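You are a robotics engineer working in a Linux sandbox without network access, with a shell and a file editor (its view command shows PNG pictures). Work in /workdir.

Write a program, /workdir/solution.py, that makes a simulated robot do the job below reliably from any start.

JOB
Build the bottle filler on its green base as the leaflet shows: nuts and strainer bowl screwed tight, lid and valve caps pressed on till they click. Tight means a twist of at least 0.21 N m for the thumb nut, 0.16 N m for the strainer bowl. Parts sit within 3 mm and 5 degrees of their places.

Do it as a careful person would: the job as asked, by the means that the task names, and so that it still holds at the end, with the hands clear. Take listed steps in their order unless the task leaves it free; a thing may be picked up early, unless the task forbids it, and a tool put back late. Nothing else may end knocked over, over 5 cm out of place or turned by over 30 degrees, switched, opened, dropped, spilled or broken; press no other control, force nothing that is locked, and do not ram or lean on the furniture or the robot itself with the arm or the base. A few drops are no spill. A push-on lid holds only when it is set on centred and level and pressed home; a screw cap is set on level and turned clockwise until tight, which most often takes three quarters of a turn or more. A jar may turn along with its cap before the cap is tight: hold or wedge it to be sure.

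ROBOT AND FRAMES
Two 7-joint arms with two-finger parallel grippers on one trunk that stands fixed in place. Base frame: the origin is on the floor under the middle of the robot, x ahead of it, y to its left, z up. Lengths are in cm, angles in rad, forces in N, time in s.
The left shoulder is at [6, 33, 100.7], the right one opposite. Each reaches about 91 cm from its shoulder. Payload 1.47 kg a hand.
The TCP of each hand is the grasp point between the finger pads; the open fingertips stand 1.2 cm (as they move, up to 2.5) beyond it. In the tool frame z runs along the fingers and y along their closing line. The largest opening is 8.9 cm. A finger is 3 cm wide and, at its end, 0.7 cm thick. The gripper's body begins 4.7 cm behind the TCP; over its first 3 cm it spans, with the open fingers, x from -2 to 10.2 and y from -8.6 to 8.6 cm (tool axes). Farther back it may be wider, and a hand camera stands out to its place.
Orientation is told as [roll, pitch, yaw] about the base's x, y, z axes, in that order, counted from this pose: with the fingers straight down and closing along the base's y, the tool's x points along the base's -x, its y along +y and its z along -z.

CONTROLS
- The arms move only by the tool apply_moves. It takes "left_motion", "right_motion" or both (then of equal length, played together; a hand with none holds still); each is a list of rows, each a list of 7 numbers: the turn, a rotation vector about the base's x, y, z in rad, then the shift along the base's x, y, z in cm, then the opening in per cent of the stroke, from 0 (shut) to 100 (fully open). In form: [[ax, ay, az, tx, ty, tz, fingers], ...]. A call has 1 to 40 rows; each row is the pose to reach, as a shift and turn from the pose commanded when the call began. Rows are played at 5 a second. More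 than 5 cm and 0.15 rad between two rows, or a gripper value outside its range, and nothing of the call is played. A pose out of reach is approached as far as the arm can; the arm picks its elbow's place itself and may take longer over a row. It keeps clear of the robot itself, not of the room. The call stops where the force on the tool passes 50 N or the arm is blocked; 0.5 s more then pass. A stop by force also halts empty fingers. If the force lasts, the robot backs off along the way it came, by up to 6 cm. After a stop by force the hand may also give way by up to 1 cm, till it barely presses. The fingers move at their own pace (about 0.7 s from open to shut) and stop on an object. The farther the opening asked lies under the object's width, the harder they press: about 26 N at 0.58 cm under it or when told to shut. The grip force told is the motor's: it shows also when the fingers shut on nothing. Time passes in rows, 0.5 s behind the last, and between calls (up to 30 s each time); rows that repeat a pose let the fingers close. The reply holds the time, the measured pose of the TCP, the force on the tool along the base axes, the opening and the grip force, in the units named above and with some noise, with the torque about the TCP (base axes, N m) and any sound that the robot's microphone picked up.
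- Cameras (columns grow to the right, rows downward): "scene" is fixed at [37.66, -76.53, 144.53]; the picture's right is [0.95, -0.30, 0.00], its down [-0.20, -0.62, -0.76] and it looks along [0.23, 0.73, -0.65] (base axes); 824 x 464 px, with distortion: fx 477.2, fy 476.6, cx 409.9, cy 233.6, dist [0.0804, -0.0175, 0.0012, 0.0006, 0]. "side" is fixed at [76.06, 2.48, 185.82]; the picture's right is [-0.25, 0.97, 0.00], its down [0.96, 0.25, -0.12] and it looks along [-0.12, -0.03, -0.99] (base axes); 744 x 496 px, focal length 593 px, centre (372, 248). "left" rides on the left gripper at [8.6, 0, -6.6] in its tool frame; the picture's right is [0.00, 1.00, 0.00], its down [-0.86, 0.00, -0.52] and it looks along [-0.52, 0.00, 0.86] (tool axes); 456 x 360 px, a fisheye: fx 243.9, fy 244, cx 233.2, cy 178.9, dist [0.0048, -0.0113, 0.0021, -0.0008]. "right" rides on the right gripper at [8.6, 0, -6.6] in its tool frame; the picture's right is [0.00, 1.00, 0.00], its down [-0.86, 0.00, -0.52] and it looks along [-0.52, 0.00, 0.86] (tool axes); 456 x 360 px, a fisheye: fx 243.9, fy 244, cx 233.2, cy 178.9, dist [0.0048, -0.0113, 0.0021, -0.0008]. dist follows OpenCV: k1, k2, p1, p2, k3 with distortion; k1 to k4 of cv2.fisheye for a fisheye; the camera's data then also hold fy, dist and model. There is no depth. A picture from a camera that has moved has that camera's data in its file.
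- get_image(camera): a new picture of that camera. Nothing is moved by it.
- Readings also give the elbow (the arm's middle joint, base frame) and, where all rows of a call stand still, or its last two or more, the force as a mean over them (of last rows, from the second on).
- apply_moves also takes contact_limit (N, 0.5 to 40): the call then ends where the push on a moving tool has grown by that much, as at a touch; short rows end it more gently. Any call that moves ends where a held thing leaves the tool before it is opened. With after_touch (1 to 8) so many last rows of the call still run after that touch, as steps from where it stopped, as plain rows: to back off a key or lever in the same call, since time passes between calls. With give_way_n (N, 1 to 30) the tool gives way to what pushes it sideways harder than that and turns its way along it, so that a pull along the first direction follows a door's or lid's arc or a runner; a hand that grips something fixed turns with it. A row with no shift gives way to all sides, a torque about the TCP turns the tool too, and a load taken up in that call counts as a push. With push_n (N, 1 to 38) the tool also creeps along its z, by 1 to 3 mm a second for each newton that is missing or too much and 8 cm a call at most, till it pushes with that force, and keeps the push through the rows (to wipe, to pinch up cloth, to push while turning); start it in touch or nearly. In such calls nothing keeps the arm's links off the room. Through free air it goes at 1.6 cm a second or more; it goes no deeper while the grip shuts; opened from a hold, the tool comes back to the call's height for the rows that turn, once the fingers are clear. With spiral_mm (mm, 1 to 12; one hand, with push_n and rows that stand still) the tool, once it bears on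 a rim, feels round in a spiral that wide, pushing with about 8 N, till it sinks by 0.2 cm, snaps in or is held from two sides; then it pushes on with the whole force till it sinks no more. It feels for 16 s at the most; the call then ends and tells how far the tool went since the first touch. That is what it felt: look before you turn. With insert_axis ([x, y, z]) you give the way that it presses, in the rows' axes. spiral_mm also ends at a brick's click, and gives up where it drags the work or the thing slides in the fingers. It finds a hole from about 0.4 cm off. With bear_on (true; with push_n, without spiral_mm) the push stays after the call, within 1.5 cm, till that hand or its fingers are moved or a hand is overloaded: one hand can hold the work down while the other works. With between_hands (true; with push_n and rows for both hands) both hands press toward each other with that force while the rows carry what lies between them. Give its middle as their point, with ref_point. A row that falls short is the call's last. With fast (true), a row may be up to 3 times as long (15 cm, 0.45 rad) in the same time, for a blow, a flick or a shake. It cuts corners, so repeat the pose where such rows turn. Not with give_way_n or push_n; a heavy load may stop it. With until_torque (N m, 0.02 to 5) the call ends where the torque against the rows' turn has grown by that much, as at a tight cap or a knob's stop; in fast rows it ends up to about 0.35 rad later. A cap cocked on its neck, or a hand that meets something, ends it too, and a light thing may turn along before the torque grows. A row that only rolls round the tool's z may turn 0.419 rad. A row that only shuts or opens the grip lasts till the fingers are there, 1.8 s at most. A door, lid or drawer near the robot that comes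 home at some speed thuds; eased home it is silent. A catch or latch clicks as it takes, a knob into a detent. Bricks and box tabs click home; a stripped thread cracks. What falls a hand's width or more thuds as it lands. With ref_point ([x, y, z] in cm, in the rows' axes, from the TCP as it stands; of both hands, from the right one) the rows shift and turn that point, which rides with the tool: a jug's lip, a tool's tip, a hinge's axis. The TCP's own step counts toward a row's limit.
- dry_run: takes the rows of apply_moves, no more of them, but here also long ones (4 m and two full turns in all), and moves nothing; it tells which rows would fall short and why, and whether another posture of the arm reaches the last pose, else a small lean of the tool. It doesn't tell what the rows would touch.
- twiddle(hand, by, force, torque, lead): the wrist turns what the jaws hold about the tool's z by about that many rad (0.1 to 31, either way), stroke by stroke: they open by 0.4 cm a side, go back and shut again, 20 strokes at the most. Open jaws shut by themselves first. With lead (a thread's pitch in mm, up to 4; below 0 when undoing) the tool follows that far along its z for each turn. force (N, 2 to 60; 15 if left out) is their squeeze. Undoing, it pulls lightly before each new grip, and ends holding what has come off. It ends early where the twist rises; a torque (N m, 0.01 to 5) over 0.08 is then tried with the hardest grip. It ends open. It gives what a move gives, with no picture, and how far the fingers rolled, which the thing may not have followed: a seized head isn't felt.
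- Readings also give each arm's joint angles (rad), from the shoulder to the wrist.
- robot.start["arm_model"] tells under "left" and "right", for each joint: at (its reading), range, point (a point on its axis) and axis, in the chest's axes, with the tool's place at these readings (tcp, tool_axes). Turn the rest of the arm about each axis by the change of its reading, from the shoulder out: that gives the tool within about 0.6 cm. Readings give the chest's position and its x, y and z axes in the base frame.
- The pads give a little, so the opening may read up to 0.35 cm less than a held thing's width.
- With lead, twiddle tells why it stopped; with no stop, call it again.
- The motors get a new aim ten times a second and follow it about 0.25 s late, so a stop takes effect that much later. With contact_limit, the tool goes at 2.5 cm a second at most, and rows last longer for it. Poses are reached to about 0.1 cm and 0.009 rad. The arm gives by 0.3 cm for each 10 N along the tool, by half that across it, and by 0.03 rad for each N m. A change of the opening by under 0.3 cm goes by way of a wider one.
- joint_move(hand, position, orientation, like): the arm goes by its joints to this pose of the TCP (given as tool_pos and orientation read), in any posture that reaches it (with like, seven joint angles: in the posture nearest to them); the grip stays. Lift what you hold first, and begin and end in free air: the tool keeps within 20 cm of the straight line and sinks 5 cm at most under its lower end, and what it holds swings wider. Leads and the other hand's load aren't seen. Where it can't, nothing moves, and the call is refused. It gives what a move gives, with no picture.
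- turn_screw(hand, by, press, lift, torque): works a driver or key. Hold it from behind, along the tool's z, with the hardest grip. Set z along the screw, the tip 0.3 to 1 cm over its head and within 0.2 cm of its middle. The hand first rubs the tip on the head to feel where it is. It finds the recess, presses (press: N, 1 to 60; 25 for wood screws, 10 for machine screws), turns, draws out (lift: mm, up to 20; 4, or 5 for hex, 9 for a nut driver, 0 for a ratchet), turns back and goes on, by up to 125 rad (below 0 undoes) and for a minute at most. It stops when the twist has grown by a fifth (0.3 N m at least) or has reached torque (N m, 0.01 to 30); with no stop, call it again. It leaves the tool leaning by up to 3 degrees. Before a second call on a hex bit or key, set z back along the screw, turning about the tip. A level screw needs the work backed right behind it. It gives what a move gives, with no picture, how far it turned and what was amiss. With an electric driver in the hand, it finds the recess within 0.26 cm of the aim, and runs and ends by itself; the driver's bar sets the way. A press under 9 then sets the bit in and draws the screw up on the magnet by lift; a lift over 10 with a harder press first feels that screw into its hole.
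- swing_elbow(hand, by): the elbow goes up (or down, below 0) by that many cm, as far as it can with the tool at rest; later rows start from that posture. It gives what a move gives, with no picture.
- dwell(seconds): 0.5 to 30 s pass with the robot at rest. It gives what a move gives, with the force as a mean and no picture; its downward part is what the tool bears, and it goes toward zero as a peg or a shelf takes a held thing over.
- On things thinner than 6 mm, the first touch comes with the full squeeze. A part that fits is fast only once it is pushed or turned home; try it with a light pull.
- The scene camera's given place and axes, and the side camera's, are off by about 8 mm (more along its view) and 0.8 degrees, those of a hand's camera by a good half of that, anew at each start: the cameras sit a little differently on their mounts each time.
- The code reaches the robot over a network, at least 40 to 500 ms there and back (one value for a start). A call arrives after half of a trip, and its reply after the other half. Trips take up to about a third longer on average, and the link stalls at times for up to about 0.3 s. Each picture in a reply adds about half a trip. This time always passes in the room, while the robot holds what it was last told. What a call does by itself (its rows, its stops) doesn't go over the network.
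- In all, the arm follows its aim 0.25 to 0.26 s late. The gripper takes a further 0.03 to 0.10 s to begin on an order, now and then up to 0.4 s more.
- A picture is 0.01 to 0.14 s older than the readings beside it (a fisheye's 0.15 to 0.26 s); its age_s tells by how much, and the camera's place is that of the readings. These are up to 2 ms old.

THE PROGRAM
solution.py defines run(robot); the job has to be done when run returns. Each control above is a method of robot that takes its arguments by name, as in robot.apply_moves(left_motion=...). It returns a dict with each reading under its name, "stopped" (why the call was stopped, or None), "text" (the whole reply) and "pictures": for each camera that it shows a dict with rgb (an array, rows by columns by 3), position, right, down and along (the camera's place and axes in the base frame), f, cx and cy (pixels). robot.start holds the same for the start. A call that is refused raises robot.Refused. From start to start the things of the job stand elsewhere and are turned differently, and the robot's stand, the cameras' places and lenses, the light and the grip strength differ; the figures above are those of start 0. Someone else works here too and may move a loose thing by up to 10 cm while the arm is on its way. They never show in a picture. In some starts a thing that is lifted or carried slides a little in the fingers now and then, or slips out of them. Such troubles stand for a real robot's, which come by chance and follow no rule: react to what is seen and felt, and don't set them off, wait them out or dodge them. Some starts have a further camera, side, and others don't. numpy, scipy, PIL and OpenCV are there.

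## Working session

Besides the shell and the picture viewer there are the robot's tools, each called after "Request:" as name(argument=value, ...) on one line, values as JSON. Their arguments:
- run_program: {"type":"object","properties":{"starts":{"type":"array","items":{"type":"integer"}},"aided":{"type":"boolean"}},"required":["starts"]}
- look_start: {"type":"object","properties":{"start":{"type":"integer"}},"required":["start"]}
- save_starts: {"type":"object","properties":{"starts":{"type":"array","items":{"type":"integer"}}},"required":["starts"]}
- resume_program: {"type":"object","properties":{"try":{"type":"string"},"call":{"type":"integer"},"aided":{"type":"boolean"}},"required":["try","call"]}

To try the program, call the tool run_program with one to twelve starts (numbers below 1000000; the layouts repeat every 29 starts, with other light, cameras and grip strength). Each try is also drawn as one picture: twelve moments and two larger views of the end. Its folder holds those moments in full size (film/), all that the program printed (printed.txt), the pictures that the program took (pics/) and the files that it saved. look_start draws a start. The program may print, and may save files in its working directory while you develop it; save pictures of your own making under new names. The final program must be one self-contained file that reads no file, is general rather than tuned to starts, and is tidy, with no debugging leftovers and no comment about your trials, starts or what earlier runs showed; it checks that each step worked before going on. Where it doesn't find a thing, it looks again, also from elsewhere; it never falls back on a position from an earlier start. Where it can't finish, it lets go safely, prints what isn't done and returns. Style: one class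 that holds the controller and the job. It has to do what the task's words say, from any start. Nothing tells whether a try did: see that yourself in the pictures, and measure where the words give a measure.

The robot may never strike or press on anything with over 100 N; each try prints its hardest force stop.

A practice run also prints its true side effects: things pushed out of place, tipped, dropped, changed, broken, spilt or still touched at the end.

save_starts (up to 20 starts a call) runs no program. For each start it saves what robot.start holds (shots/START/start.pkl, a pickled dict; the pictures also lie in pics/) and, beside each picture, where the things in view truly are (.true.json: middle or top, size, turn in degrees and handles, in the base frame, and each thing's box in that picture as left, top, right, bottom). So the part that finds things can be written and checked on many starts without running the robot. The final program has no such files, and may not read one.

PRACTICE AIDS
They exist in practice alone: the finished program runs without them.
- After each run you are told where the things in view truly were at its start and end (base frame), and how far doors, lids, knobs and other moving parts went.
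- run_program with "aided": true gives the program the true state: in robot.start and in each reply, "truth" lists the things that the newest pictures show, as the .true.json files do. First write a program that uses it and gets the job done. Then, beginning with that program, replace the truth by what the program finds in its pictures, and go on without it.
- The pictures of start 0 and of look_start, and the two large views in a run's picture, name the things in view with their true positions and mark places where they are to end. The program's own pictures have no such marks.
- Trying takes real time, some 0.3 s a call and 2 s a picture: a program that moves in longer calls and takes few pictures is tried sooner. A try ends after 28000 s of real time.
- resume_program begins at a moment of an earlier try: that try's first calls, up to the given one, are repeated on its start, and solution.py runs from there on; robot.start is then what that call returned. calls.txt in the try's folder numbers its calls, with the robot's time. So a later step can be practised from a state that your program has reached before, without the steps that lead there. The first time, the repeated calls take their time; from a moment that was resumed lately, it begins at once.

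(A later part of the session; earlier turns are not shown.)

```bash
cd /workdir; ls; ls src; wc src/*; cat src/a_head.py
```

```text
b1.py
b2.py
b3.py
b4.py
b5.py
b6.py
ba.py
c1.py
dev.py
e1.py
geo.py
lib0.py
mont.py
pics
runs
shots
solution.py
src
start0
t1.py
v
a_head.py
b_see.py
  226  1502 10929 src/a_head.py
  257  1677 14673 src/b_see.py
  483  3179 25602 total
"""Builds the bottle filler on its green base, in the order of the leaflet.

The hand cameras are calibrated on the base. Parts are found by their colour and
measured by fitting their edges: on the bench, in the fingers and once in place.
Lengths are in cm; yaw, tilt and lean are in degrees.
"""
from types import SimpleNamespace as Record

import cv2
import numpy as np
from scipy.ndimage import gaussian_filter1d
from scipy.optimize import least_squares
from scipy.spatial.transform import Rotation

HANDS = ("left", "right")
UP = np.array([0.0, 0.0, 1.0])
FINGERS_DOWN = np.diag([-1.0, 1.0, -1.0])
STROKE = 8.9


def frame(position=(0, 0, 0), turn=(0, 0, 0)):
    """A pose from a position and turns about x, y and z."""
    pose = np.eye(4)
    pose[:3, :3] = Rotation.from_euler("xyz", turn, degrees=True).as_matrix()
    pose[:3, 3] = position
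    return pose


def tool_frame(position, yaw, tilt=0.0, roll=0.0):
    """A hand's pose. With a tilt above 0 the fingers point toward the camera's side."""
    pose = frame(position, (roll, tilt, yaw))
    pose[:3, :3] = pose[:3, :3] @ FINGERS_DOWN
    return pose


def tool_angles(pose):
    roll, tilt, yaw = Rotation.from_matrix(pose[:3, :3] @ FINGERS_DOWN).as_euler("xyz", degrees=True)
    return np.array([yaw % 360, tilt, roll])


def nudge(step):
    """A pose from a shift and a rotation vector."""
    pose = np.eye(4)
    pose[:3, :3] = Rotation.from_rotvec(np.array(step[3:6], float)).as_matrix()
    pose[:3, 3] = step[:3]
    return pose


def shifted(pose, by):
    pose = pose.copy()
    pose[:3, 3] += by
    return pose


def place(pose, points):
    return np.asarray(points) @ pose[:3, :3].T + pose[:3, 3]


def inverse(pose):
    return np.linalg.inv(pose)


def yaw_of(pose):
    return np.degrees(np.arctan2(pose[1, 0], pose[0, 0]))


def lean_of(pose):
    return np.degrees(np.arccos(np.clip(pose[2, 2], -1, 1)))


def box(hx, hy, z0, z1, x=0.0, y=0.0):
    """A solid: middle, half sizes and whether it is round."""
    return x, y, (z0 + z1) / 2, hx, hy, (z1 - z0) / 2, False


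def drum(radius, z0, z1, x=0.0, y=0.0):
    return x, y, (z0 + z1) / 2, radius, radius, (z1 - z0) / 2, True


def line(start, end, spacing=0.4):
    """Points along an edge, each with the edge's direction."""
    start, end = np.array(start, float), np.array(end, float)
    length = np.linalg.norm(end - start)
    count = max(2, int(length / spacing))
    points = start + (end - start) * ((np.arange(count) + 1) / (count + 1))[:, None]
    return np.hstack([points, np.tile((end - start) / length, (count, 1))])


def ring(radius, z, x=0.0, y=0.0, spacing=0.22):
    angle = np.linspace(0, 2 * np.pi, max(8, int(2 * np.pi * radius / spacing)), endpoint=False)
    cos, sin, zero = np.cos(angle), np.sin(angle), 0 * angle
    return np.column_stack([x + radius * cos, y + radius * sin, z + zero, -sin, cos, zero])


def oblong(hx, hy, z, x=0.0, y=0.0, spacing=0.4):
    corners = [(x + a * hx, y + b * hy, z) for a, b in ((1, 1), (-1, 1), (-1, -1), (1, -1))]
    return np.vstack([line(corners[i - 1], corners[i], spacing) for i in range(4)])


def outline(solid, z, grow=0.0, spacing=1.0):
    x, y, _, hx, hy, _, is_round = solid
    if is_round:
        return ring(hx + grow, z, x, y, spacing)[:, :3]
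    corners = [(x + a * (hx + grow), y + b * (hy + grow), z) for a in (-1, 1) for b in (-1, 1)]
    return np.vstack([corners, oblong(hx + grow, hy + grow, z, x, y, spacing)[:, :3]])


def skin(solid, spacing=1.2, grow=0.0):
    """Points on a solid's surface."""
    x, y, z, _, _, hz, _ = solid
    hz = max(hz + grow, 0.0)
    levels = np.linspace(z - hz, z + hz, 2 + int(2 * hz / spacing))
    return np.vstack([outline(solid, level, grow, spacing) for level in levels] + [[x, y, z - hz], [x, y, z + hz]])


def distance(solids, points):
    """How far each point lies outside the nearest solid; below 0 inside."""
    offset = np.abs(points[..., None, :] - solids[:, :3])
    radius = solids[:, 3] * solids[:, 6]
    ex, ey = offset[..., 0] - solids[:, 3] + radius, offset[..., 1] - solids[:, 4] + radius
    flat = np.hypot(np.maximum(ex, 0), np.maximum(ey, 0)) + np.minimum(np.maximum(ex, ey), 0) - radius
    high = offset[..., 2] - solids[:, 5]
    return (np.hypot(np.maximum(flat, 0), np.maximum(high, 0)) + np.minimum(np.maximum(flat, high), 0)).min(-1)


def hidden(solids, eye, points, grow):
    """Whether a solid lies between each point and the eye."""
    ray = (eye - points)[:, None] + 1e-9
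    start = points[:, None] - solids[:, :3]
    half = solids[:, 3:6] + grow
    first, second = (-half - start) / ray, (half - start) / ray
    enter, leave = np.minimum(first, second).max(-1), np.maximum(first, second).min(-1)
    a = (ray[..., :2] ** 2).sum(-1)
    b = (ray[..., :2] * start[..., :2]).sum(-1)
    root = np.sqrt(np.maximum(b * b - a * ((start[..., :2] ** 2).sum(-1) - half[:, 0] ** 2), 0))
    is_round = solids[:, 6] > 0
    enter = np.where(is_round, np.maximum(enter, (-b - root) / a), enter)
    leave = np.where(is_round, np.minimum(leave, (-b + root) / a), leave)
    return ((leave > np.maximum(enter, 0)) & (enter < 1)).any(1)


def fingertip(opening):
    """How far the fingertips stand beyond the TCP: the fingers swing on links."""
    return np.sqrt(5.5 ** 2 - (opening / 2 - 0.9) ** 2) - 3.0


def hand_solids(opening):
    """The fingers, body and camera of a hand, in its tool frame."""
    tip, inner = fingertip(opening), opening / 2
    solids = []
    for side in (-1, 1):
        solids += [box(1.55, 0.37, tip - 4.0, tip, y=side * (inner + 0.37)),
                   box(1.0, 0.35, tip - 4.0, tip - 1.1, y=side * (inner + 1.0)),
                   box(1.5, 0.95, tip - 7.0, tip - 4.0, y=side * (inner + 1.0)),
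                   box(0.9, 0.8, tip - 7.0, tip - 4.6, y=side * (inner + 2.5)),
                   box(0.8, 0.8, tip - 8.0, tip - 5.8, y=side * (inner + 3.9))]
    return solids + [box(2.7, 5.2, -9.0, -4.7, x=0.3), box(3.6, 5.0, -15.0, -9.0), drum(4.4, -28.0, -15.0),
                     box(1.3, 2.0, -12.0, -8.3, x=-4.3), box(1.9, 1.7, -10.0, -6.3, x=9.3)]


def kind(name, colour, solids, edges, walls=(), patch=None, rest=None, turns=(0,), width=None, hold_above=None):
    """A sort of thing, with its origin under its middle and its length along y.

    edges and walls (radius, from, to) are what a camera sees of it; patch is the solid that shows
    its colour; turns are the yaws at which it looks the same (None: all); width is what the fingers
    span, and hold_above the height on it that they have to stay above.
    """
    patch = patch or solids[0]
    spacing = max(0.8, max(patch[3:6]) / 4)
    return Record(name=name, colour=colour, solids=np.array(solids, float), edges=np.vstack(edges), walls=walls,
                  skin=np.vstack([skin(solid) for solid in solids]), core=skin(patch, spacing, -0.2),
                  halo=np.array([outline(patch, patch[2] + side * patch[5], 0.7, spacing) for side in (-1, 1)]),
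                  height=max(solid[2] + solid[5] for solid in solids), rest=frame() if rest is None else rest,
                  turns=turns, width=width, hold_above=hold_above)


SOCKETS = {"left": 13.5, "right": -13.5}
STATIONS = (-9.0, -3.5, 2.0)
INLET = 7.6
PLATE = 0.8

BASE = kind("base", "green",
            [box(4.5, 17, 0, PLATE), box(3.4, 8.4, PLATE, 1.35, y=-3.5)]
            + [box(1.8, 1.8, PLATE, 4.0, y=y) for y in SOCKETS.values()],
            [oblong(4.48, 17, PLATE, spacing=0.6), oblong(0.83, 2.83, PLATE, -2.19, 8.41, 0.3),
             oblong(3.39, 8.45, 1.35, y=-3.55, spacing=0.8), oblong(3.03, 8.08, 1.35, y=-3.55, spacing=0.8)]
            + [oblong(half, half, 4.0, y=y) for y in SOCKETS.values() for half in (1.79, 1.37)]
            + [ring(0.33, PLATE + 0.08, x, y) for x in (-3.5, 3.5) for y in (-16.1, 16.1)])
LEAFLET = kind("leaflet", "white", [box(14.9, 20.8, -0.4, 0, x=14.9)], [oblong(14.9, 20.8, 0, x=14.9, spacing=0.8)],
               rest=frame((0, 0, 0.6), (0, -60, 0)))
RACK = kind("rack", "brown", [box(2.0, 7.4, 0, 7.0), box(2.0, 5.3, 0, 3.4, y=12.6)],
            [oblong(2.0, 7.4, 7.0), oblong(2.0, 5.3, 3.4, y=12.6)]
            + [ring(1.27, 8.3, y=y) for y in (-4.8, 0, 4.8)])
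PAN = kind("drip pan", "orange", [box(2.8, 7.8, 0, 1.8)], [oblong(2.75, 7.75, 1.75)],
           turns=(0, 180), width=5.6, hold_above=0.85)
NEST = kind("bottle nest", "dark", [box(2.4, 7.4, 0, 2.8)],
            [oblong(2.39, 7.39, 2.75)] + [ring(1.67, 2.8, y=y, spacing=0.35) for y in (-5.5, 0, 5.5)],
            turns=(0, 180), width=4.8, hold_above=1.85)
BOTTLE = kind("bottle", "pale", [drum(1.5, 0, 5.4), drum(1.15, 5.4, 6.6), drum(0.92, 6.6, 8.2)],
              [ring(1.5, 2.95), ring(1.5, 5.15), ring(0.9, 8.2)], walls=[(1.5, 0.4, 5.2), (0.92, 7.0, 8.1)],
              turns=None, width=3.0, hold_above=3.2)
COLUMN = kind("column", "white", [box(1.25, 1.25, 0, 13), drum(0.4, 13, 17)],
              [oblong(1.23, 1.23, 12.95, spacing=0.25), ring(0.36, 16.9)]
              + [line((x, y, 0), (x, y, 13), 0.6) for x in (-1.23, 1.23) for y in (-1.23, 1.23)],
              walls=[(0.4, 13.2, 16.8)], turns=(0, 90, 180, 270), width=2.5, hold_above=10.6)
MANIFOLD = kind("manifold", "white", [box(1.8, 15.5, 0, 2.55), drum(0.85, 2.55, 3.8, y=INLET)],
                [oblong(1.82, 15.52, 2.52, spacing=0.6), ring(0.56, 3.75, y=INLET), ring(0.85, 3.7, y=INLET)]
                + [ring(0.55, 2.55, y=y) for y in SOCKETS.values()] + [ring(1.02, 2.55, y=y) for y in STATIONS],
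                patch=box(1.8, 15.5, 2.3, 2.55), width=3.6, hold_above=0.35)
NUT = kind("thumb nut", "dark", [drum(1.52, 0, 1.7)], [ring(1.48, 1.58), ring(0.38, 1.7), ring(1.48, 0.15)],
           walls=[(1.52, 0.2, 1.5)], turns=None, width=3.05, hold_above=0.3)
BOWL = kind("strainer bowl", "pale", [drum(2.6, 1.4, 5.9), drum(1.9, 0, 1.4)],
            [ring(2.6, 5.85), ring(2.38, 5.9), ring(1.9, 0.05)], walls=[(2.6, 1.8, 5.7)],
            turns=None, width=5.2, hold_above=2.4)
STRAINER = kind("strainer", "orange", [drum(2.2, 0, 3.8)], [ring(2.17, 3.72), ring(1.88, 3.75), ring(2.2, 3.15)],
                walls=[(2.15, 0.4, 3.4)], patch=drum(2.2, 3.5, 3.8), turns=None, width=4.4, hold_above=2.7)
LID = kind("lid", "blue", [drum(2.87, 0, 1.3), drum(0.6, 1.3, 3.6)],
           [ring(2.85, 1.22), ring(2.87, 0.03), ring(0.33, 3.6)], walls=[(2.87, 0.1, 1.1), (0.56, 1.6, 3.4)],
           turns=None, width=5.74, hold_above=0.25)
SPOUT = kind("spout", "brass", [drum(1.3, 6.0, 7.4), drum(0.5, 7.4, 8.6), drum(0.9, 3.2, 6.0), drum(0.4, 0, 3.2)],
             [ring(1.26, 7.33), ring(0.47, 8.5), ring(1.3, 6.03)], walls=[(1.3, 6.1, 7.2), (0.5, 7.5, 8.4)],
             turns=None, width=2.6, hold_above=6.25)
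CAP = kind("valve cap", "red", [drum(1.48, 0.6, 2.0), drum(1.1, 0, 0.6)], [ring(1.46, 1.8), ring(1.46, 0.65)],
           walls=[(1.47, 0.7, 1.7)], turns=None, width=2.95, hold_above=0.65)

ON_BENCH = np.array([0.4, 0.4, 0, 0, 0, 0.03])
```

```bash
cd /workdir; cat src/b_see.py; cat dev.py; cat t1.py
```

```text
class BottleFiller:
    """Sees, moves the arms and does the job."""

    def __init__(self, robot):
        self.robot = robot
        self.reading = robot.start
        self.random = np.random.default_rng(0)
        self.bench = 74.0
        self.things = []
        self.base = None
        self.mount_error = {hand: np.eye(4) for hand in HANDS}
        self.mount = {hand: inverse(self.measured(hand)) @ self.camera_pose(robot.start["pictures"][hand])
                      for hand in HANDS}
        self.aim = {hand: self.measured(hand) for hand in HANDS}
        self.opening = {hand: STROKE for hand in HANDS}
        self.held = {hand: None for hand in HANDS}

    # ---------------------------------------------------------------- pictures

    def measured(self, hand):
        roll, tilt, yaw = np.degrees(self.reading[hand + "_orientation"])
        return tool_frame(self.reading[hand + "_tool_pos"], yaw, tilt, roll)

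    @staticmethod
    def camera_pose(picture):
        axes = np.array([picture["right"], picture["down"], picture["along"]]).T
        return nudge([*picture["position"], *Rotation.from_matrix(axes).as_rotvec()])

    def look(self, hand):
        picture = self.robot.get_image(camera=hand)["pictures"][hand]
        return self.make_view(hand, picture, self.reading[hand + "_grip_width"])

    def make_view(self, hand, picture, opening):
        rgb = np.asarray(picture["rgb"], np.float32)
        rows, columns = np.indices(rgb.shape[:2])
        lit = np.hypot(columns - picture["cx"], rows - picture["cy"]) < 0.95 * picture["f"]
        lit[:4] = lit[-4:] = lit[:, :4] = lit[:, -4:] = False
        told = self.camera_pose(picture)
        return Record(hand=hand, lens=picture, told=told, tool=told @ inverse(self.mount[hand]), lit=lit,
                      fingers=np.array(hand_solids(opening)[:11], float), colours=self.sort_colours(rgb),
                      tone=cv2.GaussianBlur(np.sqrt(rgb * 255), (0, 0), 0.6))

    @staticmethod
    def sort_colours(rgb):
        """Masks of the parts' colours, judged against the bench's wood so that the light doesn't matter."""
        rgb = cv2.GaussianBlur(rgb, (0, 0), 0.7) + 6
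        r, g, b = rgb.transpose(2, 0, 1)
        wood = (r > 1.03 * g) & (r < 1.4 * g) & (g > 1.15 * b) & (g < 1.6 * b) & (r > 60)
        ratio = np.log(rgb / np.median(rgb[wood if wood.sum() > 500 else r > 0], axis=0))
        light, red, blue = ratio.mean(2), ratio[..., 0] - ratio[..., 1], ratio[..., 2] - ratio[..., 1]
        return {"red": (red > 0.45) & (blue > 0.0),
                "orange": (red > 0.28) & (blue < -0.1) & (red > -0.4 * blue),
                "brass": (blue < -0.4) & (red < -0.4 * blue),
                "brown": (red > 0.08) & (red < 0.4) & (blue < -0.05) & (light < -0.1),
                "green": (red < -0.33) & (blue < 0.24),
                "blue": (red < -0.3) & (blue > 0.45),
                "pale": (red < -0.18) & (blue > 0.19) & (blue < 0.52) & (light > -0.6),
                "dark": (light < -0.45) & (np.abs(red + 0.1) < 0.2) & (blue > 0.04) & (blue < 0.4),
                "white": (light > 0.05) & (blue > 0.07) & (red > -0.2) & (red < -0.02)}

    def eye(self, view):
        return view.told @ self.mount_error[view.hand]

    def project(self, view, points, eye=None):
        local = place(inverse(self.eye(view) if eye is None else eye), points)
        across = np.hypot(local[..., 0], local[..., 1]) + 1e-9
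        angle = np.arctan2(across, local[..., 2])
        lens = view.lens
        bent = angle * np.polyval([*lens["dist"][::-1], 1], np.minimum(angle, 1.3) ** 2) / across
        return np.stack([lens["f"] * local[..., 0] * bent + lens["cx"],
                         lens["fy"] * local[..., 1] * bent + lens["cy"]], -1)

    @staticmethod
    def pick_pixels(mask, pixels):
        pixels = np.rint(pixels).astype(int)
        return mask[np.clip(pixels[..., 1], 0, mask.shape[0] - 1), np.clip(pixels[..., 0], 0, mask.shape[1] - 1)]

    def in_sight(self, view, points, of=None):
        """Which points the camera sees past the fingers and past all things but the given one."""
        eye = self.eye(view)[:3, 3]
        seen = self.pick_pixels(view.lit, self.project(view, points))
        blocks = [(view.fingers, view.tool, 0.12)]
        blocks += [(thing.kind.solids, thing.pose, -0.05) for thing in self.things if thing is not of]
        for solids, pose, grow in blocks:
            back = inverse(pose)
            seen &= ~hidden(solids, place(back, eye), place(back, points), grow)
        return seen

    # ---------------------------------------------------------------- measuring by edges

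    def visible_edges(self, view, thing, pose):
        """The thing's edges and outlines that this view shows, in the thing's frame."""
        eye = place(inverse(pose), self.eye(view)[:3, 3])
        edges, away = [thing.kind.edges], np.hypot(eye[0], eye[1])
        for radius, z0, z1 in thing.kind.walls:
            for side in (-1, 1) if away > 1.5 * radius else ():
                angle = np.arctan2(eye[1], eye[0]) + side * np.arccos(radius / away)
                x, y = radius * np.cos(angle), radius * np.sin(angle)
                edges.append(line((x, y, z0), (x, y, z1), 0.25))
        edges = np.vstack(edges)
        shown = ~hidden(thing.kind.solids, eye, edges[:, :3], -0.16)
        return edges[shown & self.in_sight(view, place(pose, edges[:, :3]), thing)]

    def edge_profiles(self, view, edges, pose, reach):
        """The picture's contrast across each edge point, in half pixels out to reach on both sides."""
        pixels = self.project(view, place(pose, edges[:, :3]))
        along = self.project(view, place(pose, edges[:, :3] + 0.02 * edges[:, 3:])) - pixels
        along /= np.linalg.norm(along, axis=1, keepdims=True) + 1e-9
        across = along[:, ::-1] * (-1, 1)
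        steps = np.arange(-2 * reach - 1, 2 * reach + 2) / 2
        tone = 0
        for side in (-1, 0, 1):
            at = ((pixels + side * along)[:, None] + across[:, None] * steps[:, None]).astype(np.float32)
            tone = tone + cv2.remap(view.tone, at[..., 0], at[..., 1], cv2.INTER_LINEAR) / 3
        return pixels, across, np.linalg.norm(tone[:, 2:] - tone[:, :-2], axis=2)

    def match_edges(self, view, edges, pose, reach):
        """The nearest clear edge of the picture for each point: pixel, normal and whether there is one."""
        pixels, across, contrast = self.edge_profiles(view, edges, pose, reach)
        steps = np.arange(-2 * reach + 1, 2 * reach) / 2
        before, here, after = contrast[:, :-2], contrast[:, 1:-1], contrast[:, 2:]
        peaks = here * (here >= np.maximum(before, after)) * (here > 3) * np.exp(-1.4 * (steps / reach) ** 2)
        best = np.arange(len(edges)), peaks.argmax(1)
        bend = before[best] - 2 * here[best] + after[best] - 1e-9
        offset = steps[best[1]] + np.clip(0.25 * (before[best] - after[best]) / bend, -0.5, 0.5)
        return pixels + across * offset[:, None], across, peaks.max(1) > 0

    def fit(self, view, thing, doubt, axes=None, start=None):
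        """Fits a thing's edges to a picture. doubt says how far it may have shifted and turned along
        the axes (the base's, at the thing's middle, unless given). Returns the pose, the share of edge
        points that agree, and how sure each of the six motions is."""
        start = thing.pose if start is None else start
        axes = frame(place(start, thing.kind.solids[0, :3])) if axes is None else axes
        free = np.diag(doubt)[np.flatnonzero(doubt)]
        local = inverse(axes) @ start

        def posed(amounts):
            return axes @ nudge(amounts @ free) @ local

        def slopes(edges, across, amounts):
            pixels = [self.project(view, place(posed(amounts + step), edges[:, :3]))
                      for step in np.vstack([0 * amounts, 0.01 * np.eye(len(free))])]
            return np.array([((other - pixels[0]) * across).sum(1) / 0.01 for other in pixels[1:]]).T, pixels[0]

        amounts = np.zeros(len(free))
        for scale in (1.0, 0.4, 0.15):
            edges = self.visible_edges(view, thing, posed(amounts))
            if len(edges) < 12:
                return Record(pose=start, agree=0.0, count=0, doubt=doubt)
            _, across, contrast = self.edge_profiles(view, edges, posed(amounts), 24)
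            slope, _ = slopes(edges, across, amounts)
            blur = max(0.6, scale * np.median(np.linalg.norm(slope, axis=1)) / 5)
            contrast = gaussian_filter1d(contrast / (contrast + 15), 2 * blur, axis=1)
            trials = scale * self.random.normal(size=(1500, len(free)))
            trials[0] = 0
            steps = np.clip(np.rint(48 + 2 * trials @ slope.T).astype(int), 0, 96)
            score = contrast[np.arange(len(edges)), steps].mean(1) - 0.003 * ((amounts + trials) ** 2).sum(1)
            amounts = amounts + trials[score.argmax()]
        for reach in (3, 2, 2):
            found, across, good = self.match_edges(view, edges, posed(amounts), reach)
            for _ in range(3):
                slope, pixels = slopes(edges, across, amounts)
                miss = ((found - pixels) * across).sum(1)
                weight = good / (1 + (miss / 0.7) ** 2)
                normal = slope.T @ (slope * weight[:, None]) + np.eye(len(free))
                amounts = amounts + np.linalg.solve(normal, slope.T @ (weight * miss) - amounts)
        return Record(pose=posed(amounts), agree=np.mean(good & (np.abs(miss) < 1.1)), count=len(edges),
                      doubt=np.sqrt(np.diag(np.linalg.inv(normal))) @ free)

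    # ---------------------------------------------------------------- finding by colour

    def spots(self, view, sort, rest=None, yaws=None):
        """Poses on the bench where the view shows a patch of this sort's colour and size, best first."""
        rest = sort.rest if rest is None else rest
        if yaws is None:
            yaws = (0,) if sort.turns is None else np.arange(-32, 33, 2)
        clear = view.lit.astype(np.uint8)
        for solid in view.fingers:
            corners = self.project(view, place(view.tool, skin(solid, 2.0, 0.15)))
            cv2.fillConvexPoly(clear, cv2.convexHull(np.rint(corners).astype(np.int32)), 0)
        clear = clear > 0
        colour = view.colours[sort.colour] & clear
        step = max(0.3, sort.solids[0, 4] / 25)
        grid = np.mgrid[46:100:step, -60:58:step, self.bench:self.bench + 0.5].reshape(3, -1).T
        core, halo = place(rest, sort.core), place(rest, sort.halo)
        probes = core[::len(core) // 6].mean(0) * 0.4 + core[::len(core) // 6] * 0.6
        grid = grid[self.pick_pixels(colour, self.project(view, grid[:, None] + probes)).mean(1) > 0.4]
        if not len(grid):
            return []
        scores = []
        for yaw in yaws:
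            turn = frame(turn=(0, 0, yaw))
            inside = self.project(view, grid[:, None] + place(turn, core))
            around = self.pick_pixels(colour, self.project(view, grid[:, None, None] + place(turn, halo)))
            shown = np.maximum(self.pick_pixels(clear, inside).sum(1), (0.3 if sort is LEAFLET else 0.75) * len(core))
            scores.append(self.pick_pixels(colour, inside).sum(1) / shown - around.all(1).mean(1))
        scores = np.array(scores)
        turns, scores = np.array(yaws)[scores.argmax(0)], scores.max(0)
        found = []
        while scores.max() > 0.5 and len(found) < 6:
            best = scores.argmax()
            near = np.linalg.norm(grid - grid[best], axis=1) < 1.6 * sort.solids[0, 3]
            top = near & (scores > scores[best] - 0.03)
            found.append((scores[best], frame(grid[top].mean(0), (0, 0, turns[best])) @ rest))
            scores[near] = 0
        return found

    def find(self, view, sort, rest=None, yaws=None):
        """Things of this sort that the view shows and that aren't known yet."""
        found = []
        for score, pose in self.spots(view, sort, rest, yaws):
            thing = Record(kind=sort, pose=pose, fitted=False)
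            for _ in range(2):
                result = self.fit(view, thing, ON_BENCH * (1, 1, 1, 1, 1, sort.turns is not None))
                thing.pose = result.pose
            core = place(thing.pose, sort.core)
            thing.score = score + result.agree
            thing.result = result
            overlaps = any(distance(other.kind.solids, place(inverse(other.pose), core)).min() < -0.3
                           for other in self.things + found)
            if result.agree > 0.45 and not overlaps and self.in_sight(view, core).mean() > (0.25 if sort is LEAFLET else 0.6):
                found.append(thing)
        return found

    # ---------------------------------------------------------------- calibration

    def calibrate(self, views):
        """Finds the base's pose and how each camera really sits on its hand."""
        base, matches = self.base, []
        for view in views:
            result = self.fit(view, base, np.array([0.7, 0.7, 0.7, 0, 0, 0.01]))
            result = self.fit(view, base, np.array([0.2, 0.2, 0.3, 0.01, 0.01, 0.01]), start=result.pose)
            print('  view', view.hand, np.round(result.pose[:3, 3], 2), round(result.agree, 2), result.count)
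            if result.agree > 0.5:
                edges = self.visible_edges(view, base, result.pose)
                matches.append((view, edges, *self.match_edges(view, edges, result.pose, 2)))

        def misses(values):
            pose = frame(values[:3], (0, 0, values[3]))
            errors = dict(zip(HANDS, (nudge(values[4:10]), nudge(values[10:]))))
            parts = [values[4:] / np.tile([1.0, 1.0, 1.0, 0.02, 0.02, 0.02], 2)]
            for view, edges, found, across, good in matches:
                pixels = self.project(view, place(pose, edges[:, :3]), view.told @ errors[view.hand])
                parts.append(((pixels - found) * across).sum(1)[good])
            return np.concatenate(parts)

        values = np.array([*base.pose[:3, 3], yaw_of(base.pose)] + [0.0] * 12)
        for scale in (3.0, 0.6, 0.5):
            values = least_squares(misses, values, loss="cauchy", f_scale=scale, x_scale="jac").x
            base.pose = frame(values[:3], (0, 0, values[3]))
            self.mount_error = dict(zip(HANDS, (nudge(values[4:10]), nudge(values[10:]))))
            matches = [(view, edges, *self.match_edges(view, edges, base.pose, 2)) for view, edges, *_ in matches]
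        self.bench = values[2]
        print('calibration', np.round(values, 3), np.median(np.abs(misses(values))))
        return all(sum(match[0].hand == hand for match in matches) >= 3 for hand in HANDS)
import glob,time,sys,json,pickle
import geo
exec(''.join(open(f).read() for f in sorted(glob.glob('/workdir/src/[a-y]_*.py'))))
np.set_printoptions(suppress=True,precision=2,linewidth=200)
def mk(s=0):
    return BottleFiller(Record(start=geo.start(s),Refused=RuntimeError))
def V(j,run,n,opening=8.9):
    f=glob.glob(f'/workdir/runs/{run:03d}_*/pics/{n:03d}_*.png')[0]
    return j.make_view('left' if 'left' in f else 'right',geo.load(f),opening)
def overlay(j,v,things,s=2,crop=None,gain=1.4,label=''):
    im=cv2.resize(np.clip(v.lens['rgb'][:,:,::-1]*float(gain),0,255).astype(np.uint8),None,fx=s,fy=s,interpolation=cv2.INTER_CUBIC)
    for t in things:
        e=j.visible_edges(v,t,t.pose)
        for u in j.project(v,place(t.pose,e[:,:3])): cv2.circle(im,tuple(np.round(((u+.5)*s-.5)*16).astype(int).tolist()),13,(0,255,0) if t.kind.colour in('red','orange') else (255,0,255),-1,cv2.LINE_AA,4)
    if crop:
        u=((j.project(v,place(things[0].pose,things[0].kind.solids[0,:3]))+.5)*s)
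        im=cv2.getRectSubPix(im,(crop,crop),(float(u[0]),float(u[1])))
    cv2.putText(im,label,(3,12),0,.45,(0,255,255),1)
    return im
def sheet(ims,out='v/a.png',cols=2):
    ims=list(ims)
    while len(ims)%cols: ims.append(ims[0]*0)
    cv2.imwrite(out,np.vstack([np.hstack(ims[i:i+cols]) for i in range(0,len(ims),cols)]))
from dev import *
j=mk(4)
t=time.time()
vs=[V(j,7,n) for n in(8,13,18,21,33,38,43,45)]
f=j.find(vs[0],BASE);print([(x.pose[:3,3],x.score) for x in f],time.time()-t)
j.base=f[0];j.things=[j.base]
print(j.calibrate(vs),time.time()-t)
ov=[V(j,7,25),V(j,7,6),V(j,7,30),V(j,5,44),vs[0],vs[4]]
for k in (LEAFLET,RACK,PAN,NEST,MANIFOLD,BOWL,LID,BOTTLE,STRAINER,NUT,CAP):
    t=time.time();allf=[]
    for i,v in enumerate(ov):
        for x in j.find(v,k):
            print(k.name,i,x.pose[:3,3],round(yaw_of(x.pose),1),round(x.score-x.result.agree,2),round(x.result.agree,2),x.result.count);allf.append(x)
    for x in sorted(allf,key=lambda x:-x.score):
        if all(np.linalg.norm(x.pose[:3,3]-y.pose[:3,3])>2.5 for y in j.things): j.things.append(x)
    print('   t',round(time.time()-t,1))
sheet([overlay(j,v,j.things) for v in ov[:4]])
pickle.dump((j.mount_error,j.bench,[(t.kind.name,t.pose) for t in j.things]),open('/tmp/w4.pkl','wb'))
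```

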